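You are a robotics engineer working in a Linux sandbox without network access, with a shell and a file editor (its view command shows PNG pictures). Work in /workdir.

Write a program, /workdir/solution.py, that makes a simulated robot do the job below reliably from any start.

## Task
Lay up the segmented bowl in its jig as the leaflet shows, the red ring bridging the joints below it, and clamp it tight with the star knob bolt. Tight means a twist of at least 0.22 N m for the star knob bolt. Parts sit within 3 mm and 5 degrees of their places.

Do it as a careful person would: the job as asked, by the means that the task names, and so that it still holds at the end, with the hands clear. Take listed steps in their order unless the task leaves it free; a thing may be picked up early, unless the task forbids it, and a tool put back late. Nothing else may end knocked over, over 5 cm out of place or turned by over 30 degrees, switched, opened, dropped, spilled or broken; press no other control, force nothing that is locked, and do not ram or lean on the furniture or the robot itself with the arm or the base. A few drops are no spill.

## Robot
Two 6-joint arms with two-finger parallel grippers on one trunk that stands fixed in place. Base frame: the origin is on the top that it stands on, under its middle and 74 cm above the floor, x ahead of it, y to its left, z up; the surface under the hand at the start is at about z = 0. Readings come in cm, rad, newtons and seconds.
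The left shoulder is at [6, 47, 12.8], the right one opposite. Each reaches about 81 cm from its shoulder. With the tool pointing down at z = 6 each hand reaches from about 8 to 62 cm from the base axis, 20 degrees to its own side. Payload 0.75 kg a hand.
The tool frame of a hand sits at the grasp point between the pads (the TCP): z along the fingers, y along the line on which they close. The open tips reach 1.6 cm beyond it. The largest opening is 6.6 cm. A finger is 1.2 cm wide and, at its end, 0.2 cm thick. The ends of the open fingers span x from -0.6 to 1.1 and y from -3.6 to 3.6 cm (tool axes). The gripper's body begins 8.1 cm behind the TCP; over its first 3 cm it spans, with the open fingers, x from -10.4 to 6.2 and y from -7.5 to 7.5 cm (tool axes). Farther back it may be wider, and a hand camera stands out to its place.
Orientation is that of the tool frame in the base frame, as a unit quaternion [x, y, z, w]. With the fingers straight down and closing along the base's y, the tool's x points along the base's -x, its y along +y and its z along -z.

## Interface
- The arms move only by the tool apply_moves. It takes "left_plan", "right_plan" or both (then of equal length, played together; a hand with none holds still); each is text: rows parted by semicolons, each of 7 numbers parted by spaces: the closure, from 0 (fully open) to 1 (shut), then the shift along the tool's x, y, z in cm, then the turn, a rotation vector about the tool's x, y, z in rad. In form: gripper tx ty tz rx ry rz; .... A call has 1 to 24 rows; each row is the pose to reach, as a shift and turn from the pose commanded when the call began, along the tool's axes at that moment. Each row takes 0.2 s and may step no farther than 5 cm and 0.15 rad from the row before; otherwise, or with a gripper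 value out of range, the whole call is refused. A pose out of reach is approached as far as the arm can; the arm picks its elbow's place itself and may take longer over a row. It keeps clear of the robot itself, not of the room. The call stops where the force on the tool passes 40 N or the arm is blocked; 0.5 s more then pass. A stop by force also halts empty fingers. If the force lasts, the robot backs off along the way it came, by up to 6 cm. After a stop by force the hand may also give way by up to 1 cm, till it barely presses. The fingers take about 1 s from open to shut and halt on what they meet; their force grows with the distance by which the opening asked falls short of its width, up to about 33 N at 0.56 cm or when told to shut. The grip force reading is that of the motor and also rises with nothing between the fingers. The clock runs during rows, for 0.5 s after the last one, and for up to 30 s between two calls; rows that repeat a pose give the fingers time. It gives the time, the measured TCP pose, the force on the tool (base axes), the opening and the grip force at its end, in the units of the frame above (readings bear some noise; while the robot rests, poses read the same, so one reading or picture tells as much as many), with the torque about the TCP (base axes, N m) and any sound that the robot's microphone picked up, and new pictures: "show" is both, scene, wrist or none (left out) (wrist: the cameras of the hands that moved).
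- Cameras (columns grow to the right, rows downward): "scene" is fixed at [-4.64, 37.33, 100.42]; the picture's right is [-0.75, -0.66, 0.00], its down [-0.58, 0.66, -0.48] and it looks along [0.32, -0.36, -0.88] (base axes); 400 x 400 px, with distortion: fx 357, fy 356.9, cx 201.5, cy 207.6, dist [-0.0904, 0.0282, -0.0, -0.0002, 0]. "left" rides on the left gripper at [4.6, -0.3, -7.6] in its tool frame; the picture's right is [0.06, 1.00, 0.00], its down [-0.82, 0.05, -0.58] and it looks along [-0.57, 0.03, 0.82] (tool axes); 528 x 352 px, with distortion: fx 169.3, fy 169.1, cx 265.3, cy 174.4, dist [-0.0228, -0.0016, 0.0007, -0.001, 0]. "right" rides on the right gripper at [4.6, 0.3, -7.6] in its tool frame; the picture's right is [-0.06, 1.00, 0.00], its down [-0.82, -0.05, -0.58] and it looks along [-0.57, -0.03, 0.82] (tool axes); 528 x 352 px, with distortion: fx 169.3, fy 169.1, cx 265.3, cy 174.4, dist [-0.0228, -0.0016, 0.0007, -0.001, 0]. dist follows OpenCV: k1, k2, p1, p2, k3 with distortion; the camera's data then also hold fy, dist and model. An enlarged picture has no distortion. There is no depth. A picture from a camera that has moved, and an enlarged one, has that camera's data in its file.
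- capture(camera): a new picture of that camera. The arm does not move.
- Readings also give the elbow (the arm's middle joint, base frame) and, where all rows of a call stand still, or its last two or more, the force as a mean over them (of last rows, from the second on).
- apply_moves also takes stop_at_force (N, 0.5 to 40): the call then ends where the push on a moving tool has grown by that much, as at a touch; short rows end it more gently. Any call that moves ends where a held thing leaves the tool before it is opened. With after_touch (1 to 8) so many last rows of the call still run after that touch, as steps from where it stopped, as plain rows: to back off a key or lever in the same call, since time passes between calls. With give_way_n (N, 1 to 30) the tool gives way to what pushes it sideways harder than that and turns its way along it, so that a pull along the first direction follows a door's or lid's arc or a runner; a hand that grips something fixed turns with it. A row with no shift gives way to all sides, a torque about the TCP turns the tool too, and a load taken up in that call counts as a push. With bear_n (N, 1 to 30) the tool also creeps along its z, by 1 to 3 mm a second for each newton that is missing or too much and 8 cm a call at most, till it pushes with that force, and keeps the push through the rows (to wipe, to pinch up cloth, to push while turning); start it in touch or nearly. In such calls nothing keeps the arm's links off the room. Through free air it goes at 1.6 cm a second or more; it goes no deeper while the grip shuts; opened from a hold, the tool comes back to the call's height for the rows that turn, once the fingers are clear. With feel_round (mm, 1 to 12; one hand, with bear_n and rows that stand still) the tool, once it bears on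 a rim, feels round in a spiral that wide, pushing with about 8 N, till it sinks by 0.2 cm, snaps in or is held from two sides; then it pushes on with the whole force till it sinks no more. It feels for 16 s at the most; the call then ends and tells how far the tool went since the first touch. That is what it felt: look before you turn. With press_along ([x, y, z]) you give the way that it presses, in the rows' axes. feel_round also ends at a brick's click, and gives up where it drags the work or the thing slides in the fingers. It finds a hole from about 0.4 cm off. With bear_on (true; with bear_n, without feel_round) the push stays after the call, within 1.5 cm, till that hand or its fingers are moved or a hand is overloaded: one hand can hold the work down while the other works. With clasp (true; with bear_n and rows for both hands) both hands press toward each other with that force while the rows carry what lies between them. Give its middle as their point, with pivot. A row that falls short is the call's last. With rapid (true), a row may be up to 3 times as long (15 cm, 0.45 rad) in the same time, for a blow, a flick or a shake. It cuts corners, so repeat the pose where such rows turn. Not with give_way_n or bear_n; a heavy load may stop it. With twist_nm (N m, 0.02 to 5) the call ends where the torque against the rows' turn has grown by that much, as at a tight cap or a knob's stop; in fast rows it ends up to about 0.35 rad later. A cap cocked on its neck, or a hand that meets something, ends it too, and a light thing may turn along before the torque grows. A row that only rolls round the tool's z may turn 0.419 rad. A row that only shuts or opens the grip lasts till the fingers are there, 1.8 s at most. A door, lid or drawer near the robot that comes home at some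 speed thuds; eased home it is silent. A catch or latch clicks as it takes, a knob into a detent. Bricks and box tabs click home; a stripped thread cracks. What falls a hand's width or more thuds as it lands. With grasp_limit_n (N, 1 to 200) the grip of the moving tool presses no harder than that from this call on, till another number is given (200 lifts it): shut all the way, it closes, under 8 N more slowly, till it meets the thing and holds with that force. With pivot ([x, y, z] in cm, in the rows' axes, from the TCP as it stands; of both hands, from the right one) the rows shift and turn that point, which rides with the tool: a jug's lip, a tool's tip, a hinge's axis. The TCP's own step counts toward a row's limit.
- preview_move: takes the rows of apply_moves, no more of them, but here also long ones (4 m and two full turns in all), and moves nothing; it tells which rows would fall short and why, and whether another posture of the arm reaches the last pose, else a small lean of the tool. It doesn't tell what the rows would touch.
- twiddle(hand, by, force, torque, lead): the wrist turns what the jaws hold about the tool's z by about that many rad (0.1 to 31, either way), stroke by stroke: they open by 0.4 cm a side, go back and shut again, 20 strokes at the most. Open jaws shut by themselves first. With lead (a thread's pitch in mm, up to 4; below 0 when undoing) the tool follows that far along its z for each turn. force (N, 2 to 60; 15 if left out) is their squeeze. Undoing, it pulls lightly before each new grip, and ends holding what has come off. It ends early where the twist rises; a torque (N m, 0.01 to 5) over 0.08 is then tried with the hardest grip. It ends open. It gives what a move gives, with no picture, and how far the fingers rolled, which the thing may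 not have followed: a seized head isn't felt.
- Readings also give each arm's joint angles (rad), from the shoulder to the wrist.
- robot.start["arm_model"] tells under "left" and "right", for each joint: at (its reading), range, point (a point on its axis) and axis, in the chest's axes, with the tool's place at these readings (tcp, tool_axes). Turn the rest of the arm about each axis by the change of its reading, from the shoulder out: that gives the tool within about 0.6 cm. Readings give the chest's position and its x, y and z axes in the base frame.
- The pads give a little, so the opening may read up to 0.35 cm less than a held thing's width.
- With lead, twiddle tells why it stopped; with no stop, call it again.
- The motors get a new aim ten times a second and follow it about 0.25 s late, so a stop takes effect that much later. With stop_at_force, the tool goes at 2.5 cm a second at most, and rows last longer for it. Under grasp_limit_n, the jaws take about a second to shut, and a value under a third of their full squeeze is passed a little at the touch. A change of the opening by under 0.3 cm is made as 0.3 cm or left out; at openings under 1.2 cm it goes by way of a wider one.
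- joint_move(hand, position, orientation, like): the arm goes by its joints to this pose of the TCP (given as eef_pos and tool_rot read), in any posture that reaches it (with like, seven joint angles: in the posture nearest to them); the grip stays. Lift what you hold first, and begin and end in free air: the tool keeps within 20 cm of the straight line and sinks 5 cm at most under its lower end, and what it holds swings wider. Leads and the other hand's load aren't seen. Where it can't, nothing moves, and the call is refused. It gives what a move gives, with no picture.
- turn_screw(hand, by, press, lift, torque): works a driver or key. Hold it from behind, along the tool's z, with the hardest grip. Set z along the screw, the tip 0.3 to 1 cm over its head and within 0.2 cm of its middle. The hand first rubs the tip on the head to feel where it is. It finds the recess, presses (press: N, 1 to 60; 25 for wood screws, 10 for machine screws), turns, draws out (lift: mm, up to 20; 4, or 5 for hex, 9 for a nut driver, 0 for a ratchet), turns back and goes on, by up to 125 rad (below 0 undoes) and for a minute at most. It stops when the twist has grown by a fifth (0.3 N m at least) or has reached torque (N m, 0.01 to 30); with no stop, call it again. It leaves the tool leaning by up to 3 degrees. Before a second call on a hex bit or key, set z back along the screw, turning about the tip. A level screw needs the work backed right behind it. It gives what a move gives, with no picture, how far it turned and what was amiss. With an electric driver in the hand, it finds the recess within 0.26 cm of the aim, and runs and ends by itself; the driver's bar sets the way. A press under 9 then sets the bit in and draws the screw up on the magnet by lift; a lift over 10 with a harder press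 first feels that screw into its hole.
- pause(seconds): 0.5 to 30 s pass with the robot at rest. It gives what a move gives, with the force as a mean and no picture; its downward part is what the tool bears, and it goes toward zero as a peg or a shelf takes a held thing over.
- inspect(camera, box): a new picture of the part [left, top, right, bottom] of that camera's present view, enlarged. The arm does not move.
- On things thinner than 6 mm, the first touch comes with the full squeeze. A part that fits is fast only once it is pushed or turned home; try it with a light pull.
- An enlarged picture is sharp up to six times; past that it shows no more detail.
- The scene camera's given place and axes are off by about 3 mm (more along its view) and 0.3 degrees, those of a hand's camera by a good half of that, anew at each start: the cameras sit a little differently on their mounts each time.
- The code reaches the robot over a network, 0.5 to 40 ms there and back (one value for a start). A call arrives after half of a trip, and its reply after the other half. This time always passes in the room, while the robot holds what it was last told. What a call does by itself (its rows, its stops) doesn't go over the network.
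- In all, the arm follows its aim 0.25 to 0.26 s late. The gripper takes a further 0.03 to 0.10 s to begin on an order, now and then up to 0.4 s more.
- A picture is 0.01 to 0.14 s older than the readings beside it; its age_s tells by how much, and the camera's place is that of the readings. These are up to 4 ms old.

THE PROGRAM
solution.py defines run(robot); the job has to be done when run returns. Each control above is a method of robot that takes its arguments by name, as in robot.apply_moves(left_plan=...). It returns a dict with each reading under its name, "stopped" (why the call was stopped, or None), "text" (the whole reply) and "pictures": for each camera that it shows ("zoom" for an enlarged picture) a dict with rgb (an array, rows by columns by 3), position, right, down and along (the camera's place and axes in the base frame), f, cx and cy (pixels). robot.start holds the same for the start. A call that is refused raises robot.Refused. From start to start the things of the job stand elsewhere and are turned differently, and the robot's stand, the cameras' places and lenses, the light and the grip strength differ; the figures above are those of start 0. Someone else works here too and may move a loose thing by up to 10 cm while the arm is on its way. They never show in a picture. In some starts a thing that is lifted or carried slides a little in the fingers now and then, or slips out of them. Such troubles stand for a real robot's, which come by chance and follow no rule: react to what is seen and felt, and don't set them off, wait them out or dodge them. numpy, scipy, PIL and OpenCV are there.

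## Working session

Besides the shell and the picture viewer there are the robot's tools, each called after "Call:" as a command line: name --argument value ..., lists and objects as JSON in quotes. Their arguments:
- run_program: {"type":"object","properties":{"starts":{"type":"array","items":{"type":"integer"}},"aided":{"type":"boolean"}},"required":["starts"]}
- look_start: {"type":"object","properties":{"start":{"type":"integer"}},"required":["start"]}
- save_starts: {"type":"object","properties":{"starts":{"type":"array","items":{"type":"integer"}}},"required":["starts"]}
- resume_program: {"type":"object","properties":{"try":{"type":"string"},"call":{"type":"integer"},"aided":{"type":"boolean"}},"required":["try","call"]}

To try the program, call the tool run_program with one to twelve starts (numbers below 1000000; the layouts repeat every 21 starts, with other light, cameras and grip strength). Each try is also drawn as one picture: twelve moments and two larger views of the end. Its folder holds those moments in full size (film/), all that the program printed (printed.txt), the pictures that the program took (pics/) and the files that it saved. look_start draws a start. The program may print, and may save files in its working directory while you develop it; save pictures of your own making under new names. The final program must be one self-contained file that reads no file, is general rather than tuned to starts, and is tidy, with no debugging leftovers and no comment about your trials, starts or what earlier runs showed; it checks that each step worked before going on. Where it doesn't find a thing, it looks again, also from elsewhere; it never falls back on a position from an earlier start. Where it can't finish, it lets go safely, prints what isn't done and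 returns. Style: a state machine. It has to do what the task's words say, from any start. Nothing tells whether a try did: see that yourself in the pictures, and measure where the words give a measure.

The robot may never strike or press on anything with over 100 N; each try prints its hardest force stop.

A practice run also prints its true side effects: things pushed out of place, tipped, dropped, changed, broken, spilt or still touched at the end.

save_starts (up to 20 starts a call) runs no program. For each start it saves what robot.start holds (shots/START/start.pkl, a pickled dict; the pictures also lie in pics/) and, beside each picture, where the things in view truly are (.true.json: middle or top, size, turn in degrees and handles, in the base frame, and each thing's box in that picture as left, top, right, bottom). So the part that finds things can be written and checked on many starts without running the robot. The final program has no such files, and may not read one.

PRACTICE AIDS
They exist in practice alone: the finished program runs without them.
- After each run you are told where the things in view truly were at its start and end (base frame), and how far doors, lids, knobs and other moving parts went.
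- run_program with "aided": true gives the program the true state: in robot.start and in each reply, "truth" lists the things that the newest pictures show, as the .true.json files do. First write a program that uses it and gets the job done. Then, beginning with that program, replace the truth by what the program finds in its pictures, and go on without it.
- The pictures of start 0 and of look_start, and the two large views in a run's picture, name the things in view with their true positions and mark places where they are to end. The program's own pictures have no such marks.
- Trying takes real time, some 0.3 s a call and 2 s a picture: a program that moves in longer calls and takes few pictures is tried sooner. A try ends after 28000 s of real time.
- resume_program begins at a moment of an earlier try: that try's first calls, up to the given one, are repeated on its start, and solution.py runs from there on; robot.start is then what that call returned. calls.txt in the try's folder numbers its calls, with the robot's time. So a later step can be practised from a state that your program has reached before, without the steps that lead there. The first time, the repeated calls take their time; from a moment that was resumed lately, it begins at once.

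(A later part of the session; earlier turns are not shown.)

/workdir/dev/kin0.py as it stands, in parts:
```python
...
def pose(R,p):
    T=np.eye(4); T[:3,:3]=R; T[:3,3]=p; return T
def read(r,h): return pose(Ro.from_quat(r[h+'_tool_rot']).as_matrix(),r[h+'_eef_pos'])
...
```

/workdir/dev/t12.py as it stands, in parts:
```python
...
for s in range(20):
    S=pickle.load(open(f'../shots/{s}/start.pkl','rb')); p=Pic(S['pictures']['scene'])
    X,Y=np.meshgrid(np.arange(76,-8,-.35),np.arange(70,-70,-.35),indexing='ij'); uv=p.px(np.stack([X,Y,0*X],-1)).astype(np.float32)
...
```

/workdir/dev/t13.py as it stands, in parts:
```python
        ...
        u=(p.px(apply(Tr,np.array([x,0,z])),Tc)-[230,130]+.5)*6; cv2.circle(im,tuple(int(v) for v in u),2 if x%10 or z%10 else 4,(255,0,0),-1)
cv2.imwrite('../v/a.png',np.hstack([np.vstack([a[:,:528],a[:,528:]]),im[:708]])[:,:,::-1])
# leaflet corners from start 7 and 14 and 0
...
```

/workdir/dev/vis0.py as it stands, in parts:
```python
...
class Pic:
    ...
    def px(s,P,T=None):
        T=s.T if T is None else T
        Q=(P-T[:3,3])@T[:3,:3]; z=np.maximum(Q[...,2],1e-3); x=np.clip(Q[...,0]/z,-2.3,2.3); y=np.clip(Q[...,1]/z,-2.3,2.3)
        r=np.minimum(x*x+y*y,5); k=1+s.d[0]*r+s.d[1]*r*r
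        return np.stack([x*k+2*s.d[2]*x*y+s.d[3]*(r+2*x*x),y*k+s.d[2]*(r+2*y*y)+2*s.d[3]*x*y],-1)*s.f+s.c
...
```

View /workdir/v/scenes.png

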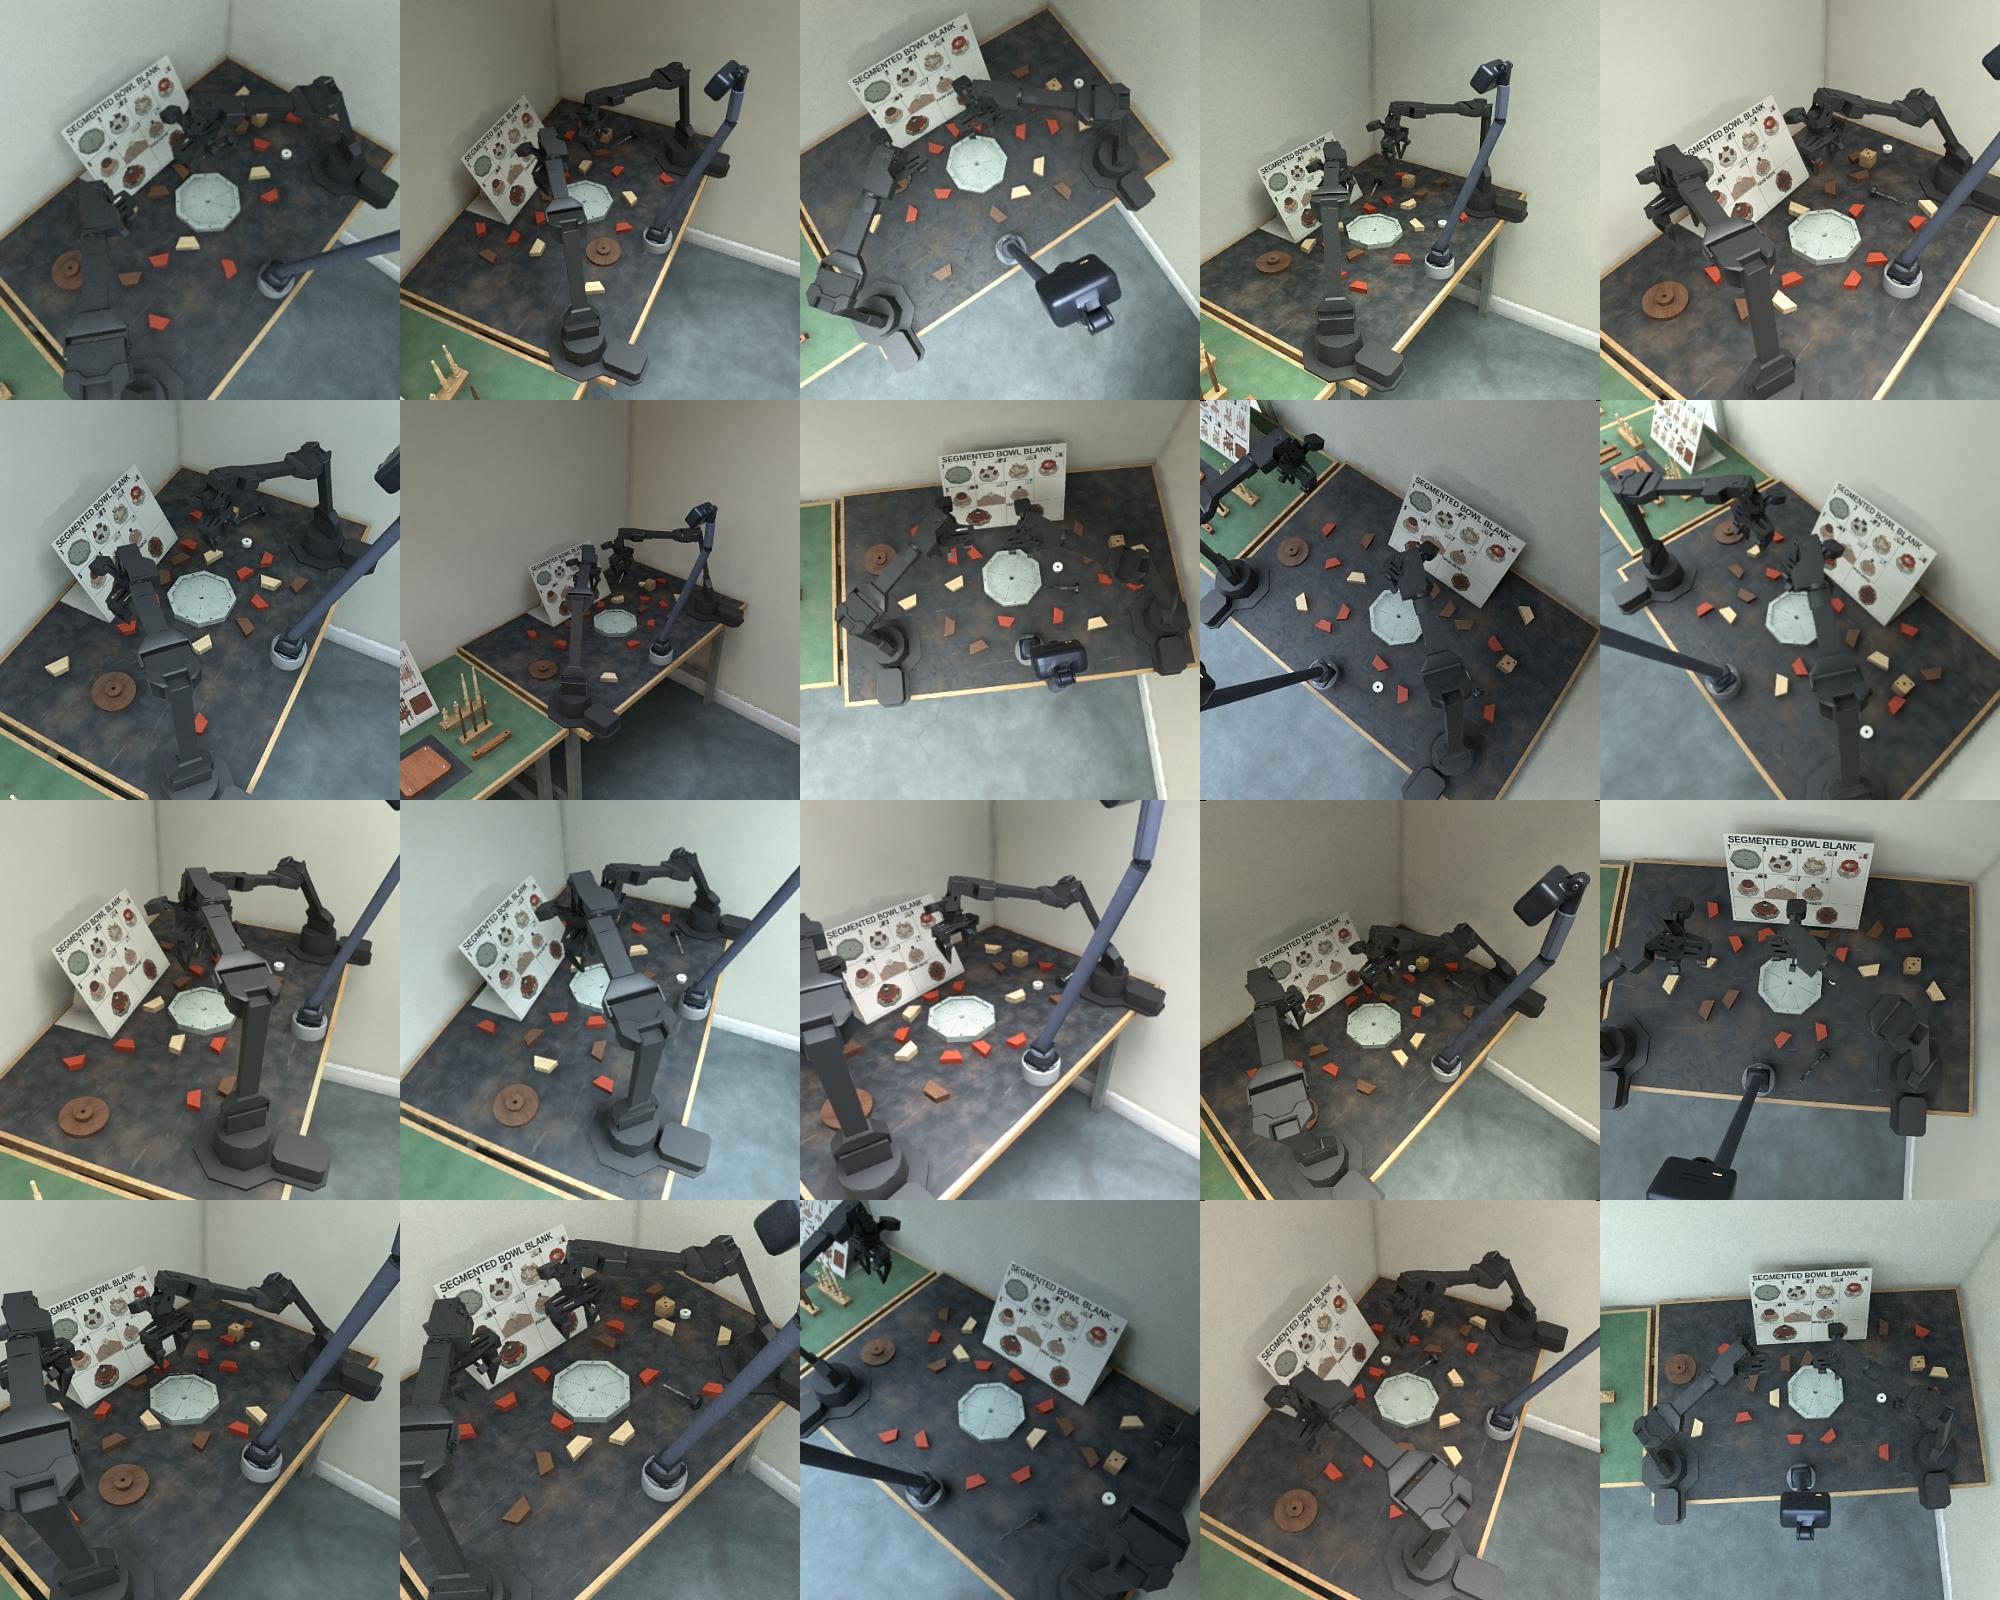

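```bash
cd /workdir && python -c "
import cv2,glob,numpy as np
f=sorted(glob.glob('runs/005_start0/pics/*_right.png'))
f=[f[i] for i in (1,2,5,11,12,13)]
print(f)
im=[cv2.imread(x) for x in f]
cv2.imwrite('v/a.png',np.vstack([np.hstack(im[i:i+2]) for i in (0,2,4)]))
"; python -c "
import pickle,pprint
s=pickle.load(open('/workdir/shots/0/start.pkl','rb')); pprint.pprint(s['arm_model'],width=220,compact=True); print([k for k in s])
"; cat runs/005_start0/calls.txt | head -20 | cut -c1-200
```

```text
['runs/005_start0/pics/002_right.png', 'runs/005_start0/pics/003_right.png', 'runs/005_start0/pics/007_right.png', 'runs/005_start0/pics/017_right.png', 'runs/005_start0/pics/018_right.png', 'runs/005_start0/pics/020_right.png']
{'left': {'at': [0.68609, 0.03054, 0.0, 1.57551, -0.00017, 1.54968, 0.6826],
          'axis': [[0.0, 0.0, -1.0], [0.6335, 0.7737, 0.0], [0.0, 0.0, 0.0], [0.6335, 0.7737, 0.0], [-0.7733, 0.6331, 0.0352], [0.6335, 0.7737, 0.0001], [0.0109, -0.0091, 0.9999]],
          'point': [[6.0, 47.0, -4.8], [6.0, 47.0, 0.0], [6.0, 47.0, 0.0], [11.31, 42.65, 29.81], [26.78, 29.99, 29.1], [34.51, 23.66, 28.75], [34.4, 23.75, 18.28]],
          'range': [[-3.05433, 3.05433], [-1.81514, 1.22173], [0.0, 0.0], [0.03491, 3.10669], [-3.05433, 3.05433], [-1.8326, 2.19911], [-3.05433, 3.05433]],
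          'slides': [False, False, False, False, False, False, False],
          'tcp': [34.3, 23.84, 8.78],
          'tool_axes': [[-0.9999, 0.0027, 0.0101], [0.0028, 1.0, 0.009], [-0.0101, 0.0091, -0.9999]]},
 'right': {'at': [0.95382, 0.54123, 0.0, 0.83147, 0.0007, 1.78582, 0.94981],
           'axis': [[0.0, 0.0, 1.0], [-0.8157, 0.5785, 0.0], [0.0, 0.0, 0.0], [-0.8157, 0.5785, 0.0], [0.5672, 0.7997, 0.1968], [-0.8157, 0.5784, 0.0007], [-0.0104, -0.0135, -0.9999]],
           'point': [[6.0, -47.0, -4.8], [6.0, -47.0, 0.0], [6.0, -47.0, 0.0], [17.89, -30.23, 22.65], [29.24, -14.24, 26.58], [34.91, -6.24, 28.55], [34.8, -6.38, 18.08]],
           'range': [[-3.05433, 3.05433], [-1.81514, 1.22173], [0.0, 0.0], [0.03491, 3.10669], [-3.05433, 3.05433], [-1.8326, 2.19911], [-3.05433, 3.05433]],
           'slides': [False, False, False, False, False, False, False],
           'tcp': [34.71, -6.51, 8.58],
           'tool_axes': [[-0.9999, -0.0034, 0.0096], [-0.0035, 0.9999, -0.0134], [-0.0096, -0.0134, -0.9999]]}}
['stopped', 'text', 'time', 'left_eef_pos', 'left_tool_rot', 'left_wrist_force', 'left_wrist_torque', 'left_grip_width', 'left_grip_force', 'left_joint angles', 'left_elbow', 'right_eef_pos', 'right_tool_rot', 'right_wrist_force', 'right_wrist_torque', 'right_grip_width', 'right_grip_force', 'right_joint angles', 'right_elbow', 'chest position', 'chest axes', 'pictures', 'arm_model']
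1 2.3 s apply_moves
2 3.3 s apply_moves
3 4.6 s apply_moves
4 6.5 s apply_moves
5 8.7 s apply_moves
6 11.2 s apply_moves
7 13.2 s apply_moves
8 17.7 s apply_moves
9 21.0 s apply_moves
10 23.2 s apply_moves
11 26.5 s apply_moves
12 28.0 s apply_moves
13 30.0 s apply_moves
14 32.3 s apply_moves
15 35.5 s apply_moves
16 38.6 s apply_moves
17 41.9 s apply_moves
18 43.4 s apply_moves
19 47.7 s apply_moves
20 49.3 s apply_moves
```

View /workdir/v/a.png

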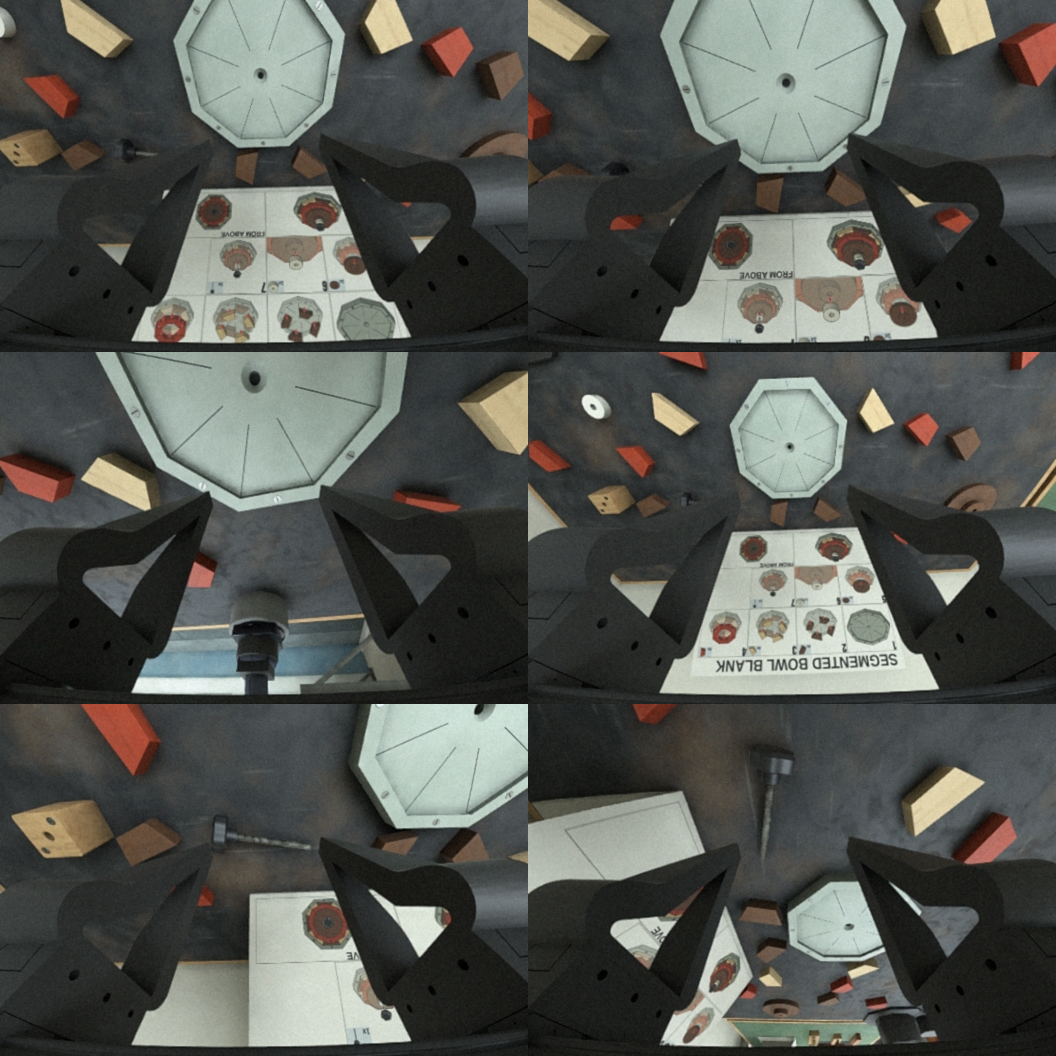

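```bash
cd /workdir/dev && cat > t14.py <<'E'
from vis0 import *
import pickle,json
ims=[]
for s in range(20):
    S=pickle.load(open(f'../shots/{s}/start.pkl','rb')); p=Pic(S['pictures']['scene'])
    tr=json.load(open(f'../shots/{s}/pics/000_scene.true.json'))['things']
    k=2.5; X,Y=np.meshgrid(np.arange(90,-20,-1/k),np.arange(80,-90,-1/k),indexing='ij')
    uv=p.px(np.stack([X,Y,0*X],-1)).astype(np.float32); im=cv2.remap(p.rgb,uv[...,0],uv[...,1],cv2.INTER_LINEAR)
    im=np.clip(im*1.3,0,255).astype(np.uint8)
    for y in(-60,-70,-80): cv2.line(im,(int((80-y)*k),0),(int((80-y)*k),999),(0,255,255),1)
    for x in(70,80): cv2.line(im,(0,int((90-x)*k)),(999,int((90-x)*k)),(0,255,255),1)
    c=np.array([t['centre'] for t in tr]); cv2.putText(im,f'{s} ymin {c[:,1].min():.0f} xmax {c[:,0].max():.0f}',(3,265),0,.5,(255,255,0),1)
    ims.append(im)
cv2.imwrite('../v/a.png',np.vstack([np.hstack(ims[i:i+4]) for i in range(0,20,4)])[:,:,::-1])
E
python t14.py
```

```text
(no output)
```

View /workdir/v/a.png

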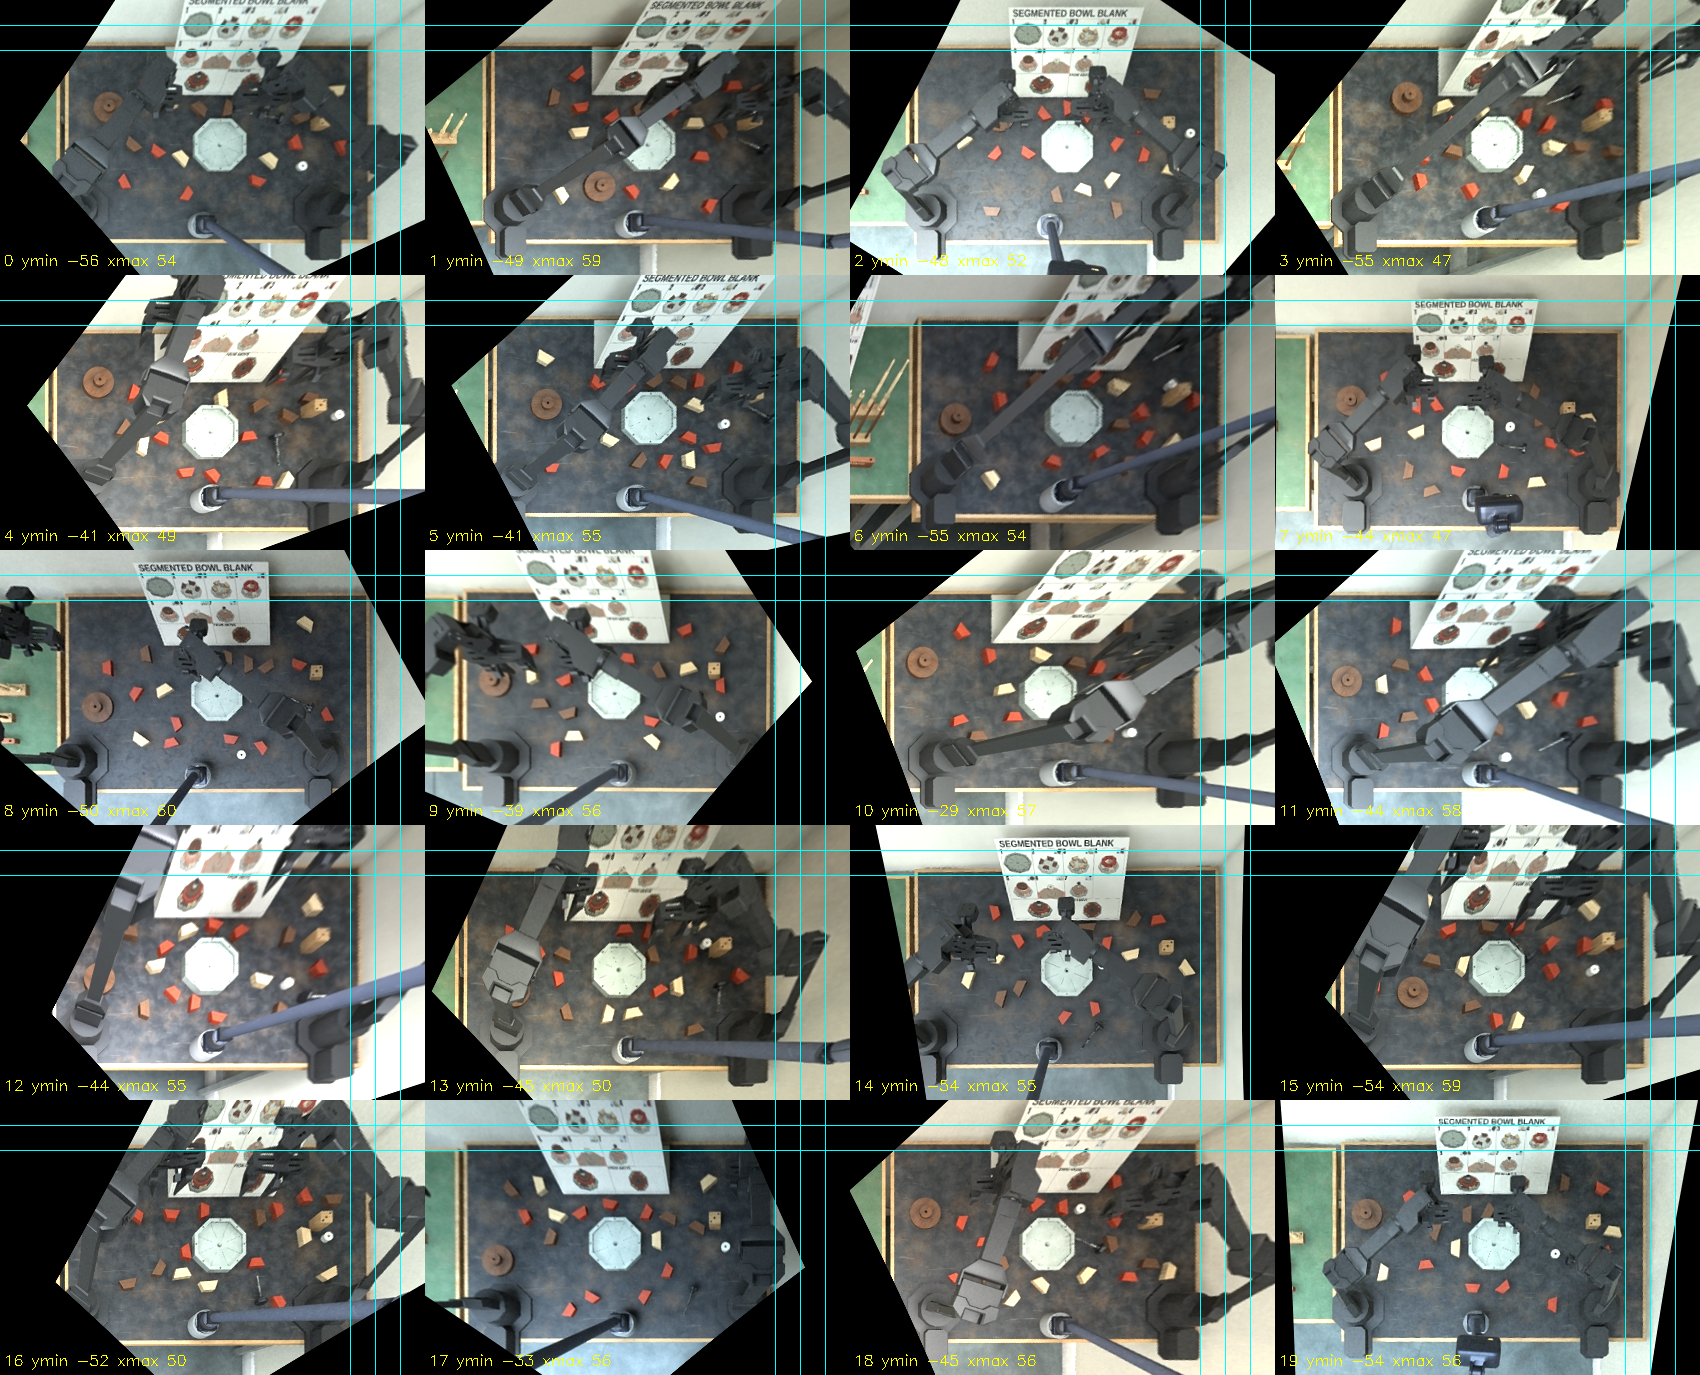

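```bash
cd /workdir && df -h . | tail -1
cd dev && cat > t15.py <<'E'
from kin0 import *
import pickle
np.set_printoptions(precision=4,suppress=True,linewidth=200)
V=[]
for s in range(20):
    S=pickle.load(open(f'../shots/{s}/start.pkl','rb'))
    for h in('left','right'):
        m=S['arm_model'][h]; p=np.array(m['point']); u=p[3]-p[1]
        M=np.linalg.inv(read(S,h))@pose(np.array([S['pictures'][h][k] for k in('right','down','along')]).T,S['pictures'][h]['position'])
        V.append([*p[1]*[1,1 if h=='left' else -1,1],S['chest position'][2],np.linalg.norm(u),np.arctan2(np.hypot(*u[:2])*np.sign(u[0]),u[2])-m['at'][1],np.linalg.norm(p[5]-p[3]),np.linalg.norm(m['tcp']-p[5]),*M[:3,3]*[1,1 if h=='right' else -1,1],*S[h+'_eef_pos']*np.array([1,1 if h=='right' else -1,1])])
V=np.array(V); print(V.mean(0)); print(V.std(0)); print(V.min(0)); print(V.max(0))
L=pickle.load(open('../runs/007_start0/log.pkl','rb'))
for i in(26,27): print({k:v for k,v in list(L[i][2]['pictures'].values())[0].items() if k!='rgb'},L[i][1])
L=pickle.load(open('../runs/005_start0/log.pkl','rb'))
for n,k,r in L:
    if n=='inspect': print(k,{k:v for k,v in r['pictures']['zoom'].items() if k!='rgb'}); break
print({k:v for k,v in L[0][2]['pictures']['scene'].items() if k!='rgb'})
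E
python t15.py
```

```text
/dev/vda        252G  1.6G   80G   2% /
[  6.      47.       0.      12.803   30.5873   0.1959  30.0005  19.9745   4.6451   0.2873  -7.5439  32.6623 -16.8217  23.9765]
[ 0.      0.      0.      0.0084  0.0027  0.0001  0.004   0.0039  0.0581  0.0611  0.0223  3.6163 12.8834  3.1984]
[  6.      47.       0.      12.79    30.5827   0.1957  29.9909  19.9715   4.5355   0.1733  -7.5856  27.25   -46.94    20.33  ]
[ 6.     47.      0.     12.83   30.5948  0.1962 30.0096 19.9828  4.7598  0.402  -7.4889 41.84    0.3    31.66  ]
{'position': array([26.72, -6.79, 19.77]), 'right': array([0.061 , 0.9981, 0.0057]), 'down': array([ 0.8164, -0.0532,  0.5751]), 'along': array([ 0.5742, -0.0305, -0.8181]), 'f': 169.3, 'cx': 265.3, 'cy': 174.4, 'fy': 169.1, 'dist': array([-0.0228, -0.0016,  0.0007, -0.001 ,  0.    ]), 'model': 'radial', 'age_s': 0.035} {'right_plan': '0 0 0 0 0 0 0', 'show': 'wrist'}
{'position': array([26.72, -6.79, 19.77]), 'right': array([0.061 , 0.9981, 0.0057]), 'down': array([ 0.8164, -0.0532,  0.5751]), 'along': array([ 0.5742, -0.0305, -0.8181]), 'f': 519.6, 'cx': 264.2, 'cy': 253.3, 'age_s': 0.031} {'camera': 'right', 'box': [180, 95, 350, 205]}
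{'camera': 'scene', 'box': [0, 150, 200, 350]} {'position': array([ -4.64,  37.33, 100.42]), 'right': array([-0.7536, -0.6573,  0.    ]), 'down': array([-0.5753,  0.6595, -0.4838]), 'along': array([ 0.318 , -0.3646, -0.8752]), 'f': 686.0, 'cx': 402.8, 'cy': 114.5, 'age_s': 0.042}
{'position': array([ -4.64,  37.33, 100.42]), 'right': array([-0.7536, -0.6573,  0.    ]), 'down': array([-0.5753,  0.6595, -0.4838]), 'along': array([ 0.318 , -0.3646, -0.8752]), 'f': 357.0, 'cx': 201.5, 'cy': 207.6, 'fy': 356.9, 'dist': array([-0.0904,  0.0282, -0.    , -0.0002,  0.    ]), 'model': 'radial', 'age_s': 0.051}
```

```bash
mkdir -p /workdir/src && cd /workdir && cat > src/1_geometry.py <<'E'
"""Lays up the segmented bowl in its jig and clamps it with the star knob bolt.

The job is a state machine (class Job). Lengths are in cm and angles in rad. A pose is a 4 x 4 matrix
in the base frame; a small motion is a shift and a rotation vector, six numbers in base axes.
"""
import itertools
from collections import Counter, namedtuple

import cv2
import numpy as np
from numpy.linalg import inv, norm
from scipy.optimize import linear_sum_assignment
from scipy.spatial import ConvexHull
from scipy.spatial.transform import Rotation

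# ---------------------------------------------------------------------------------------- geometry

X, Y, Z = np.eye(3)
DEG = np.pi / 180
EIGHTH = np.pi / 4


def rot(vector):
    return cv2.Rodrigues(np.asarray(vector, float))[0]


def rotvec(matrix):
    return Rotation.from_matrix(matrix).as_rotvec()


def pose(axes, place=(0, 0, 0)):
    result = np.eye(4)
    result[:3, :3], result[:3, 3] = axes, place
    return result


def shift(x=0.0, y=0.0, z=0.0):
    return pose(np.eye(3), (x, y, z))


def turn(vector):
    return pose(rot(vector))


def level(x, y, z, yaw):
    return pose(rot(Z * yaw), (x, y, z))


def yaw_of(frame):
    return np.arctan2(frame[1, 0], frame[0, 0])


def wrap(angle, period=2 * np.pi):
    return (angle + period / 2) % period - period / 2


def apply(frame, points):
    return np.asarray(points) @ frame[:3, :3].T + frame[:3, 3]


def difference(goal, start):
    """The small motion that takes start to goal."""
    return np.r_[goal[:3, 3] - start[:3, 3], rotvec(goal[:3, :3] @ start[:3, :3].T)]


def nudge(frame, motion):
    return pose(rot(motion[3:]) @ frame[:3, :3], frame[:3, 3] + motion[:3])


def lever(offset):
    """Carries a small motion over to a point that lies at this offset on the same body."""
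    result = np.eye(6)
    result[:3, 3:] = np.cross(np.eye(3), offset).T
    return result


def unit(vectors):
    return vectors / np.maximum(norm(vectors, axis=-1, keepdims=True), 1e-9)


def polygon(radius, corners, phase=0.0):
    angles = phase + 2 * np.pi * np.arange(corners) / corners
    return radius * np.c_[np.cos(angles), np.sin(angles)]


def extrude(outline, low, high):
    return np.array([(x, y, z) for z in (low, high) for x, y in outline])


def hull(points):
    """The planes (normal, offset) that bound these points, as rows."""
    return np.unique(ConvexHull(points).equations.round(6), axis=0)


def outside(planes, points):
    """How far each point lies outside a hull at least; below zero, it lies inside."""
    return (points @ planes[:, :3].T + planes[:, 3]).max(axis=-1)


DOWN = pose(np.diag([-1.0, 1.0, -1.0]))

E
cat > src/2_arm.py <<'E'

# --------------------------------------------------------------------------------------------- arms

UPPER_ARM, ELBOW_BEND, FOREARM, HAND = 30.587, 0.1959, 30.0, 19.975
JOINTS = [0, 1, 3, 4, 5, 6]
FLANGE = np.array([[0.0, 0.0, 1.0], [0.0, 1.0, 0.0], [-1.0, 0.0, 0.0]])
FULL_OPENING = 6.6
ROW_STEP, ROW_TURN, ROWS = 4.0, 0.135, 24

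# Spread of what the motors do not tell: joint offsets, joint gains, sag, link lengths, the place of
# the arm's foot and the seat of the hand. RIPPLE is what is left over at any one posture.
ERROR_SPREAD = np.r_[[0.02] * 3, [0.035] * 3, [0.006] * 6, [0.004] * 3, [0.1] * 2,
                     0.5, 0.5, 0.3, 0.003, 0.003, [0.12] * 3, [0.005] * 3]
RIPPLE = np.r_[[0.08] * 3, [0.0025] * 3]


class Trouble(Exception):
    """A step did not work."""


class Link:
    """Passes calls on to the robot and keeps the newest readings."""

    def __init__(self, robot):
        self.robot, self.readings = robot, robot.start

    def call(self, name, **arguments):
        try:
            reply = getattr(self.robot, name)(**arguments)
        except self.robot.Refused as refusal:
            raise Trouble(f"{name} was refused: {refusal}") from refusal
        if "left_eef_pos" in reply:
            self.readings = reply
        return reply


class Arm:
    """One arm. Poses are true ones: the arm learns from its camera how far its motors are off."""

    def __init__(self, link, name):
        self.link, self.name = link, name
        self.side = -1 if name == "left" else 1
        self.signs = np.array([self.side, 1, 1, self.side, 1, self.side])
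        model = link.readings["arm_model"][name]
        self.shoulder = np.add(model["point"][1], link.readings["chest position"])
        self.limits = np.array(model["range"])[JOINTS]
        self.mount = inv(self.read_pose()) @ camera_pose(link.readings["pictures"][name])
        self.errors, self.doubt = np.zeros(len(ERROR_SPREAD)), np.diag(ERROR_SPREAD ** 2)
        self.ripple = np.zeros(6)
        self.command, self.in_step = self.joints(), False
        self.drag = np.zeros((2, 6))
        self.opening = FULL_OPENING

    # Readings

    def reading(self, key):
        return self.link.readings[f"{self.name}_{key}"]

    def read_pose(self):
        return pose(Rotation.from_quat(self.reading("tool_rot")).as_matrix(), self.reading("eef_pos"))

    def joints(self):
        """The motors' angles, refined by the finer reading of the tool's pose."""
        coarse = np.array(self.reading("joint angles"))[JOINTS] * self.signs
        tool, jacobian, _ = self.chain(coarse)
        weight = np.r_[[0.07] * 3, [1.0] * 3]
        system = np.vstack([jacobian * weight[:, None], np.eye(6)])
        misfit = np.r_[difference(self.read_pose(), tool) * weight, np.zeros(6)]
        return coarse + np.linalg.lstsq(system, misfit, rcond=None)[0]

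    def tool(self):
        return self.forward(self.joints())[0]

    # Kinematics

    def chain(self, q):
        """The tool's nominal pose, its Jacobian, and a point on each joint's axis."""
        waist = rot(Z * q[0])
        fore = waist @ rot(Y * (q[1] + q[2] - np.pi / 2))
        rolled = fore @ rot(X * q[3])
        hand = rolled @ rot(Y * q[4]) @ rot(X * q[5])
        elbow = self.shoulder + waist @ rot(Y * (q[1] + ELBOW_BEND)) @ Z * UPPER_ARM
        wrist = elbow + fore[:, 0] * FOREARM
        tool = pose(hand @ FLANGE, wrist + hand[:, 0] * HAND)
        axes = np.array([Z, waist[:, 1], waist[:, 1], fore[:, 0], rolled[:, 1], hand[:, 0]])
        points = np.array([self.shoulder, self.shoulder, elbow, wrist, wrist, wrist])
        return tool, np.vstack([np.cross(axes, tool[:3, 3] - points).T, axes.T]), points

    def solve(self, tool):
        """Nominal joint angles for a pose (elbow up, wrist bent down), or None beyond reach."""
        wrist = tool[:3, 3] - HAND * tool[:3, 2] - self.shoulder
        span = norm(wrist)
        if not 15 < span < UPPER_ARM + FOREARM - 0.2:
            return None
        at_shoulder = np.arccos((UPPER_ARM ** 2 + span ** 2 - FOREARM ** 2) / (2 * UPPER_ARM * span))
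        at_elbow = np.arccos((span ** 2 - UPPER_ARM ** 2 - FOREARM ** 2) / (2 * UPPER_ARM * FOREARM))
        waist = np.arctan2(wrist[1], wrist[0])
        shoulder = np.arccos(wrist[2] / span) - at_shoulder - ELBOW_BEND
        elbow = at_elbow + ELBOW_BEND
        rest = (rot(Z * waist) @ rot(Y * (shoulder + elbow - np.pi / 2))).T @ tool[:3, :3] @ FLANGE.T
        return np.array([waist, shoulder, elbow, np.arctan2(rest[1, 0], -rest[2, 0]),
                         np.arccos(np.clip(rest[0, 0], -1, 1)), np.arctan2(rest[0, 1], rest[0, 2])])

    def loads(self, q):
        """The lever of the hand's weight about each joint."""
        tool, jacobian, _ = self.chain(q)
        return (lever(-10 * tool[:3, 2]) @ jacobian)[2]

    def forward(self, q):
        """The true pose at these motor angles, and how it depends on each of the arm's errors."""
        tool, jacobian, points = self.chain(q + self.errors[:6])
        links = np.c_[unit(points[2:4] - points[1:3]), np.zeros((2, 3))].T
        effect = np.hstack([jacobian, jacobian * (q - [0.7 * self.side, 0.4, 1, 0, 1.6, 0]),
                            (jacobian * (self.loads(q) - [0, -42, -28, 0, 0, 0]) / 10)[:, [1, 2, 4]], links,
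                            lever(tool[:3, 3] - self.shoulder)[:, :5], np.kron(np.eye(2), tool[:3, :3])])
        return nudge(tool, effect[:, 6:] @ self.errors[6:] + self.ripple), effect

    def inverse(self, goal):
        """The motor angles that truly bring the tool to this pose."""
        q = self.solve(goal)
        if q is None:
            raise Trouble(f"the {self.name} arm cannot reach the pose")
        q = q - self.errors[:6]
        for _ in range(4):
            tool, effect = self.forward(q)
            q = q + np.clip(np.linalg.solve(effect[:, :6], difference(goal, tool)), -0.1, 0.1)
        return q

    # Calibration

    def camera(self):
        """Where the camera should be, and the covariance of that."""
        self.ripple = np.zeros(6)
        tool, effect = self.forward(self.joints())
        camera = tool @ self.mount
        carry = lever(camera[:3, 3] - tool[:3, 3])
        return camera, carry @ (effect @ self.doubt @ effect.T + np.diag(RIPPLE ** 2)) @ carry.T

    def learn(self, camera, covariance):
        """Takes in where a picture showed the camera to be (a Kalman update)."""
        q, seen = self.joints(), camera @ inv(self.mount)
        self.ripple = np.zeros(6)
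        tool, effect = self.forward(q)
        carry = lever(seen[:3, 3] - camera[:3, 3])
        expected = effect @ self.doubt @ effect.T + np.diag(RIPPLE ** 2)
        gain = self.doubt @ effect.T @ inv(expected)
        self.errors = self.errors + gain @ difference(seen, tool)
        self.doubt = self.doubt - gain @ (expected - carry @ covariance @ carry.T) @ gain.T
        self.ripple = difference(seen, self.forward(q)[0])

    # Motion

    def lead(self, q, direction):
        """How far the command must lie from the wanted angles to overcome weight and friction."""
        loads = self.loads(q)
        friction = [2.4, 1.2, 7.0, 2.4, 3.2, 2.1] + np.abs(loads) * [0, 0.25, 0, 0.2, 0.2, 0]
        weight = loads * [0, 0.38, 0.29, 0.3, 0.3, 0]
        return (weight + direction * friction) / 1000 + np.where(direction > 0, *self.drag)

    def steps(self, start, goal, stretch=1.0):
        """Joint angles from start to goal, each a row's step from the last."""
        travel = np.abs(goal - start) @ [58, 58, 48, 20, 20, 0]
        samples = [self.chain(q)[0] for q in np.linspace(start, goal, 2 + int(travel / 12))]
        moves = np.array([difference(b, a) for a, b in zip(samples, samples[1:])])
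        rows = max(norm(moves[:, :3], axis=1).max() / ROW_STEP, norm(moves[:, 3:], axis=1).max() / ROW_TURN)
        return list(np.linspace(start, goal, 1 + max(1, int(np.ceil(rows * len(moves) / stretch))))[1:])

    def rows(self, path):
        """The text of rows that lead through these commanded angles."""
        origin = inv(self.chain(self.command)[0])
        moves = [origin @ self.chain(q)[0] for q in path]
        closure = 1 - self.opening / FULL_OPENING
        return ";".join(" ".join(f"{v:.5f}" for v in np.r_[closure, m[:3, 3], rotvec(m[:3, :3])]) for m in moves)

    def send(self, commands, **options):
        for first in range(0, len(commands), ROWS):
            part = commands[first:first + ROWS]
            reply = self.link.call("apply_moves", **{f"{self.name}_plan": self.rows(part)}, **options)
            self.command = part[-1]
            fault = reply["stopped"] or next((f"{k}: {reply[k]}" for k in reply if "out of reach" in k), None)
            if fault:
                self.lose_step()
                raise Trouble(f"the {self.name} arm stopped ({fault})")

    def follow(self, path, **options):
        """Drives the motors through these angles, and returns how each of them moved last."""
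        here = self.joints()
        targets = []
        for goal in path:
            targets += self.steps(targets[-1] if targets else here, goal)
        before = targets[-2] if len(targets) > 1 else here
        targets.insert(-1, before + 0.75 * (targets[-1] - before))
        commands, direction = [self.command], np.zeros(6)
        for target in targets:
            moving = np.abs(target - here) > np.where(direction * (target - here) > 0, 0, 0.0005)
            direction = np.where(moving, np.sign(target - here), direction)
            here = np.where(moving, target, here)
            command = np.where(moving, target + self.lead(target, direction), commands[-1])
            commands += self.steps(commands[-1], command, 1.08)
        self.send(commands[1:], **options)
        return direction

    def arrive(self, path):
        """Follows a path that ends in free air, and learns from the miss how the joints drag."""
        direction = self.follow(path)
        miss = path[-1] - self.joints()
        if np.abs(miss).max() > 0.05:
            raise Trouble(f"something holds the {self.name} arm back")
        self.drag += 0.4 * np.clip(miss, -0.006, 0.006) * [direction > 0, direction < 0]

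    def line(self, *goals):
        """Joint angles along straight lines from the tool through these poses."""
        path, here = [], self.tool()
        for goal in goals:
            motion = difference(goal, here)
            count = int(np.ceil(max(norm(motion[:3]) / 2.5, norm(motion[3:]) / 0.1, 1e-6)))
            path += [self.inverse(nudge(here, motion * (i + 1) / count)) for i in range(count)]
            here = goal
        return path

    def settle(self, goal, tolerance, point=(0, 0, 0)):
        """Goes straight to a pose in free air and corrects till this point of the tool is there."""
        for _ in range(5):
            self.arrive(self.line(goal))
            tool = self.tool()
            miss = norm(apply(goal, point) - apply(tool, point))
            if miss < tolerance and norm(difference(goal, tool)[3:]) < tolerance / 5:
                return
        if miss > 3 * tolerance:
            raise Trouble(f"the {self.name} arm does not come to rest where it should")

    def set_opening(self, opening):
        """Moves the fingers alone, and returns the width between them."""
        self.opening = opening
        self.send([self.command])
        return self.reading("grip_width")

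    def lose_step(self):
        """Notes that the robot has changed the commanded pose by itself."""
        q = self.joints()
        self.command, self.in_step = q + self.lead(q, np.zeros(6)), False

    def fall_in_step(self):
        """Sets the commanded pose outright, in free air, so that it is known exactly again."""
        tool = self.chain(self.command)[0]
        self.link.call("joint_move", hand=self.name, position=tool[:3, 3].tolist(),
                       orientation=Rotation.from_matrix(tool[:3, :3]).as_quat().tolist(),
                       like=np.insert(self.command * self.signs, 2, 0).tolist())
        self.in_step = True


def camera_pose(picture):
    axes = np.array([picture["right"], picture["down"], picture["along"]]).T
    return pose(Rotation.from_matrix(axes).as_matrix(), picture["position"])

E
cat > dev/logwrap.py <<'E'

import pickle, time, traceback
class Logged:
    def __init__(s,r): s.r=r; s.start=r.start; s.Refused=r.Refused; s.log=[('start',{},dict(r.start))]
    def __getattr__(s,n):
        def f(**kw):
            try: r=getattr(s.r,n)(**kw)
            except s.Refused as e: s.log.append((n,kw,{'refused':str(e)})); raise
            s.log.append((n,kw,dict(r))); return r
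        return f
_run=run
NOTES=[]
def run(robot):
    global ROBOT
    ROBOT=L=Logged(robot)
    try: _run(L)
    except Exception: print(traceback.format_exc()[-900:])
    finally: pickle.dump(L.log,open('log.pkl','wb')); pickle.dump(NOTES,open('notes.pkl','wb'))
E
cat > dev/e5.py <<'E'
def run(robot):
    link=Link(robot); A={h:Arm(link,h) for h in('left','right')}
    def go(a,x,y,z,yaw=0,tilt=0,az=None):
        T=level(x,y,z,yaw*DEG)@DOWN@turn(Y*tilt*DEG); q=a.inverse(T); a.arrive([q]); NOTES.append((len(robot.log)-1,a.name,q,a.joints(),a.command.copy(),a.drag.copy()))
    for a in A.values(): a.fall_in_step(); go(a,22,-41*a.side,24)
    S=link.call('capture',camera='scene')['pictures']['scene']
    T=camera_pose(S); K=np.array([[S['f'],0,S['cx']],[0,S['fy'],S['cy']],[0,0,1]])
    for cx in(18,48):
        for cy in(-45,-15,15,45):
            P=extrude(np.array([(i,j) for i in(-18,18) for j in(-18,18)])+[cx,cy],0,3); Q=apply(inv(T),P)
            uv=cv2.projectPoints(Q,np.zeros(3),np.zeros(3),K,S['dist'])[0].reshape(-1,2); b=np.clip(np.r_[uv.min(0),uv.max(0)],0,400).astype(int)
            if min(b[2:]-b[:2])>20: link.call('inspect',camera='scene',box=b.tolist())
    for a in A.values():
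        s=-a.side
        for x,y,z,yaw,tilt in[(33,8*s,18,0,0),(30,5*s,12,-90*s,0),(44,32*s,26,0,-8),(31,30*s,26,0,0),(17,26*s,26,0,0)]:
            go(a,x,y,z,yaw,tilt); link.call('capture',camera=a.name)
            if z==12: link.call('inspect',camera=a.name,box=[180,95,350,205])
        go(a,22,41*s,24)
E
cat > build.sh <<'E'
#!/bin/bash
# build.sh files... -> solution.py
cd /workdir; cat "$@" > solution.py; python -c "import ast;ast.parse(open('solution.py').read())" && wc -l solution.py
E
chmod +x build.sh; ./build.sh src/1_geometry.py src/2_arm.py dev/e5.py dev/logwrap.py
cat > dev/t16.py <<'E'
exec(open('/workdir/solution.py').read())
np.set_printoptions(precision=4,suppress=True,linewidth=200)
class F:
    Refused=KeyError
for s in (0,1,5):
    F.start=pickle.load(open(f'/workdir/shots/{s}/start.pkl','rb')); link=Link(F)
    for h in('left','right'):
        a=Arm(link,h); q=a.joints(); print(q,difference(a.chain(q)[0],a.read_pose()),a.solve(a.chain(q)[0])-q)
        q+=[0,0,0,.5,-.4,2]; assert abs(a.solve(a.chain(q)[0])-q).max()<1e-8
        s=-a.side
        if F.start['time']==0 and h=='right':
          for x,y,z,yaw,tilt in[(22,41*s,24,0,0),(33,8*s,18,0,0),(30,5*s,12,-90*s,0),(44,32*s,26,0,-8),(31,30*s,26,0,0),(17,26*s,26,0,0)]:
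            T=level(x,y,z,yaw*DEG)@DOWN@turn(Y*tilt*DEG)
            if F.start['left_eef_pos'][0]==34.3: print(a.inverse(T),T[:3,2],a.loads(a.inverse(T)))
E
python dev/t16.py
```

```text
392 solution.py
[-0.6857  0.0305  1.5757 -0.0002  1.5492 -0.6828] [ 0.0034  0.0007  0.0031  0.0006  0.0008 -0.0008] [ 0. -0.  0.  0.  0.  0.]
[ 0.9535  0.541   0.8317 -0.0003  1.7858  0.9492] [-0.0004  0.0082  0.0005  0.     -0.0003  0.0002] [ 0.  0. -0. -0. -0. -0.]
[ 0.3577 -0.6251  2.0836  0.      1.6831  0.3577] [ 0.  0. -1.] [  0.     -17.081  -29.8109  -0.      -0.      -0.    ]
[ 0.965   0.4099  1.1598 -0.      1.5719  0.965 ] [ 0.  0. -1.] [  0.     -47.4177 -30.       0.      -0.       0.    ]
[ 1.0514  0.4648  1.2725  0.      1.4042 -0.5194] [ 0.  0. -1.] [  0.     -48.3562 -29.5847  -0.       0.       0.    ]
[ 0.4021  0.0853  1.3653 -0.0545  1.5623  0.3991] [ 0.1392  0.     -0.9903] [  0.     -39.5509 -31.0613  -0.5394  -1.2792   0.    ]
[ 0.5966 -0.185   1.6694  0.      1.6572  0.5966] [ 0.  0. -1.] [  0.     -30.2212 -29.888    0.      -0.       0.    ]
[ 1.0879 -0.398   1.8616 -0.      1.678   1.0879] [ 0.  0. -1.] [  0.     -23.6888 -29.8277   0.       0.      -0.    ]
[-0.9184  0.3648  1.0056 -0.001   1.7874 -0.9128] [-0.0006 -0.0122  0.0039  0.0002  0.0006  0.0002] [ 0.  0. -0. -0.  0.  0.]
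[ 0.8823  0.1468  1.4275 -0.0005  1.5805  0.8771] [-0.0074  0.0034  0.0003 -0.0005 -0.     -0.0009] [ 0.  0.  0.  0. -0.  0.]
[-0.7207  0.1676  1.4019 -0.0001  1.5884 -0.7168] [ 0.0066 -0.0091  0.0038  0.0007  0.0003  0.0002] [ 0.  0.  0.  0. -0.  0.]
[1.0564 0.3043 1.0515 0.0016 1.8008 1.0509] [ 0.0033  0.0031  0.0059 -0.0003  0.0008 -0.0001] [ 0. -0.  0. -0. -0.  0.]
```

Call:
run_program --starts '[1]'

```text
start 1: the program ran to its end; ended at 36 s after 37 calls; force stops 0; side effects: none; picture: runs/008_start1/film.png
truly, at the start (base frame, cm): dark segment middle [49.9, 29.9, 1.0], turned 78.0 degrees; pale segment middle [16.5, -16.1, 1.0], turned 51.0 degrees; dark segment middle [46.1, -3.8, 1.0], turned -144.0 degrees; pale segment middle [36.3, 19.8, 1.0], turned 5.0 degrees; dark segment middle [37.1, -35.5, 1.0], turned 126.0 degrees; pale segment middle [12.0, 26.9, 1.0], turned 120.0 degrees; dark segment middle [52.9, -49.3, 1.0], turned -153.0 degrees; pale segment middle [40.1, -25.3, 1.0], turned 180.0 degrees; red segment middle [7.6, -31.2, 1.0], turned -117.0 degrees; red segment middle [42.5, 7.1, 1.0], turned 37.0 degrees; red segment middle [13.3, -0.9, 1.0], turned 131.0 degrees; red segment middle [26.9, -27.8, 1.0], turned 173.0 degrees; red segment middle [59.3, 20.5, 1.0], turned 39.0 degrees; red segment middle [54.7, -40.6, 1.0], turned -177.0 degrees; red segment middle [45.7, -16.8, 1.0], turned 114.0 degrees; red segment middle [46.1, 19.3, 1.0], turned 10.0 degrees
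truly, at the end (base frame, cm): dark segment middle [49.9, 29.9, 1.0], turned 78.0 degrees; pale segment middle [16.5, -16.1, 1.0], turned 51.0 degrees; dark segment middle [46.1, -3.8, 1.0], turned -144.0 degrees; pale segment middle [36.3, 19.8, 1.0], turned 5.0 degrees; dark segment middle [37.1, -35.5, 1.0], turned 126.0 degrees; pale segment middle [12.0, 26.9, 1.0], turned 120.0 degrees; dark segment middle [52.9, -49.3, 1.0], turned -153.0 degrees; pale segment middle [40.1, -25.3, 1.0], turned 180.0 degrees; red segment middle [7.6, -31.2, 1.0], turned -117.0 degrees; red segment middle [42.5, 7.1, 1.0], turned 37.0 degrees; red segment middle [13.3, -0.9, 1.0], turned 131.0 degrees; red segment middle [26.9, -27.8, 1.0], turned 173.0 degrees; red segment middle [59.3, 20.5, 1.0], turned 39.0 degrees; red segment middle [54.7, -40.6, 1.0], turned -177.0 degrees; red segment middle [45.7, -16.8, 1.0], turned 114.0 degrees; red segment middle [46.1, 19.3, 1.0], turned 10.0 degrees
```

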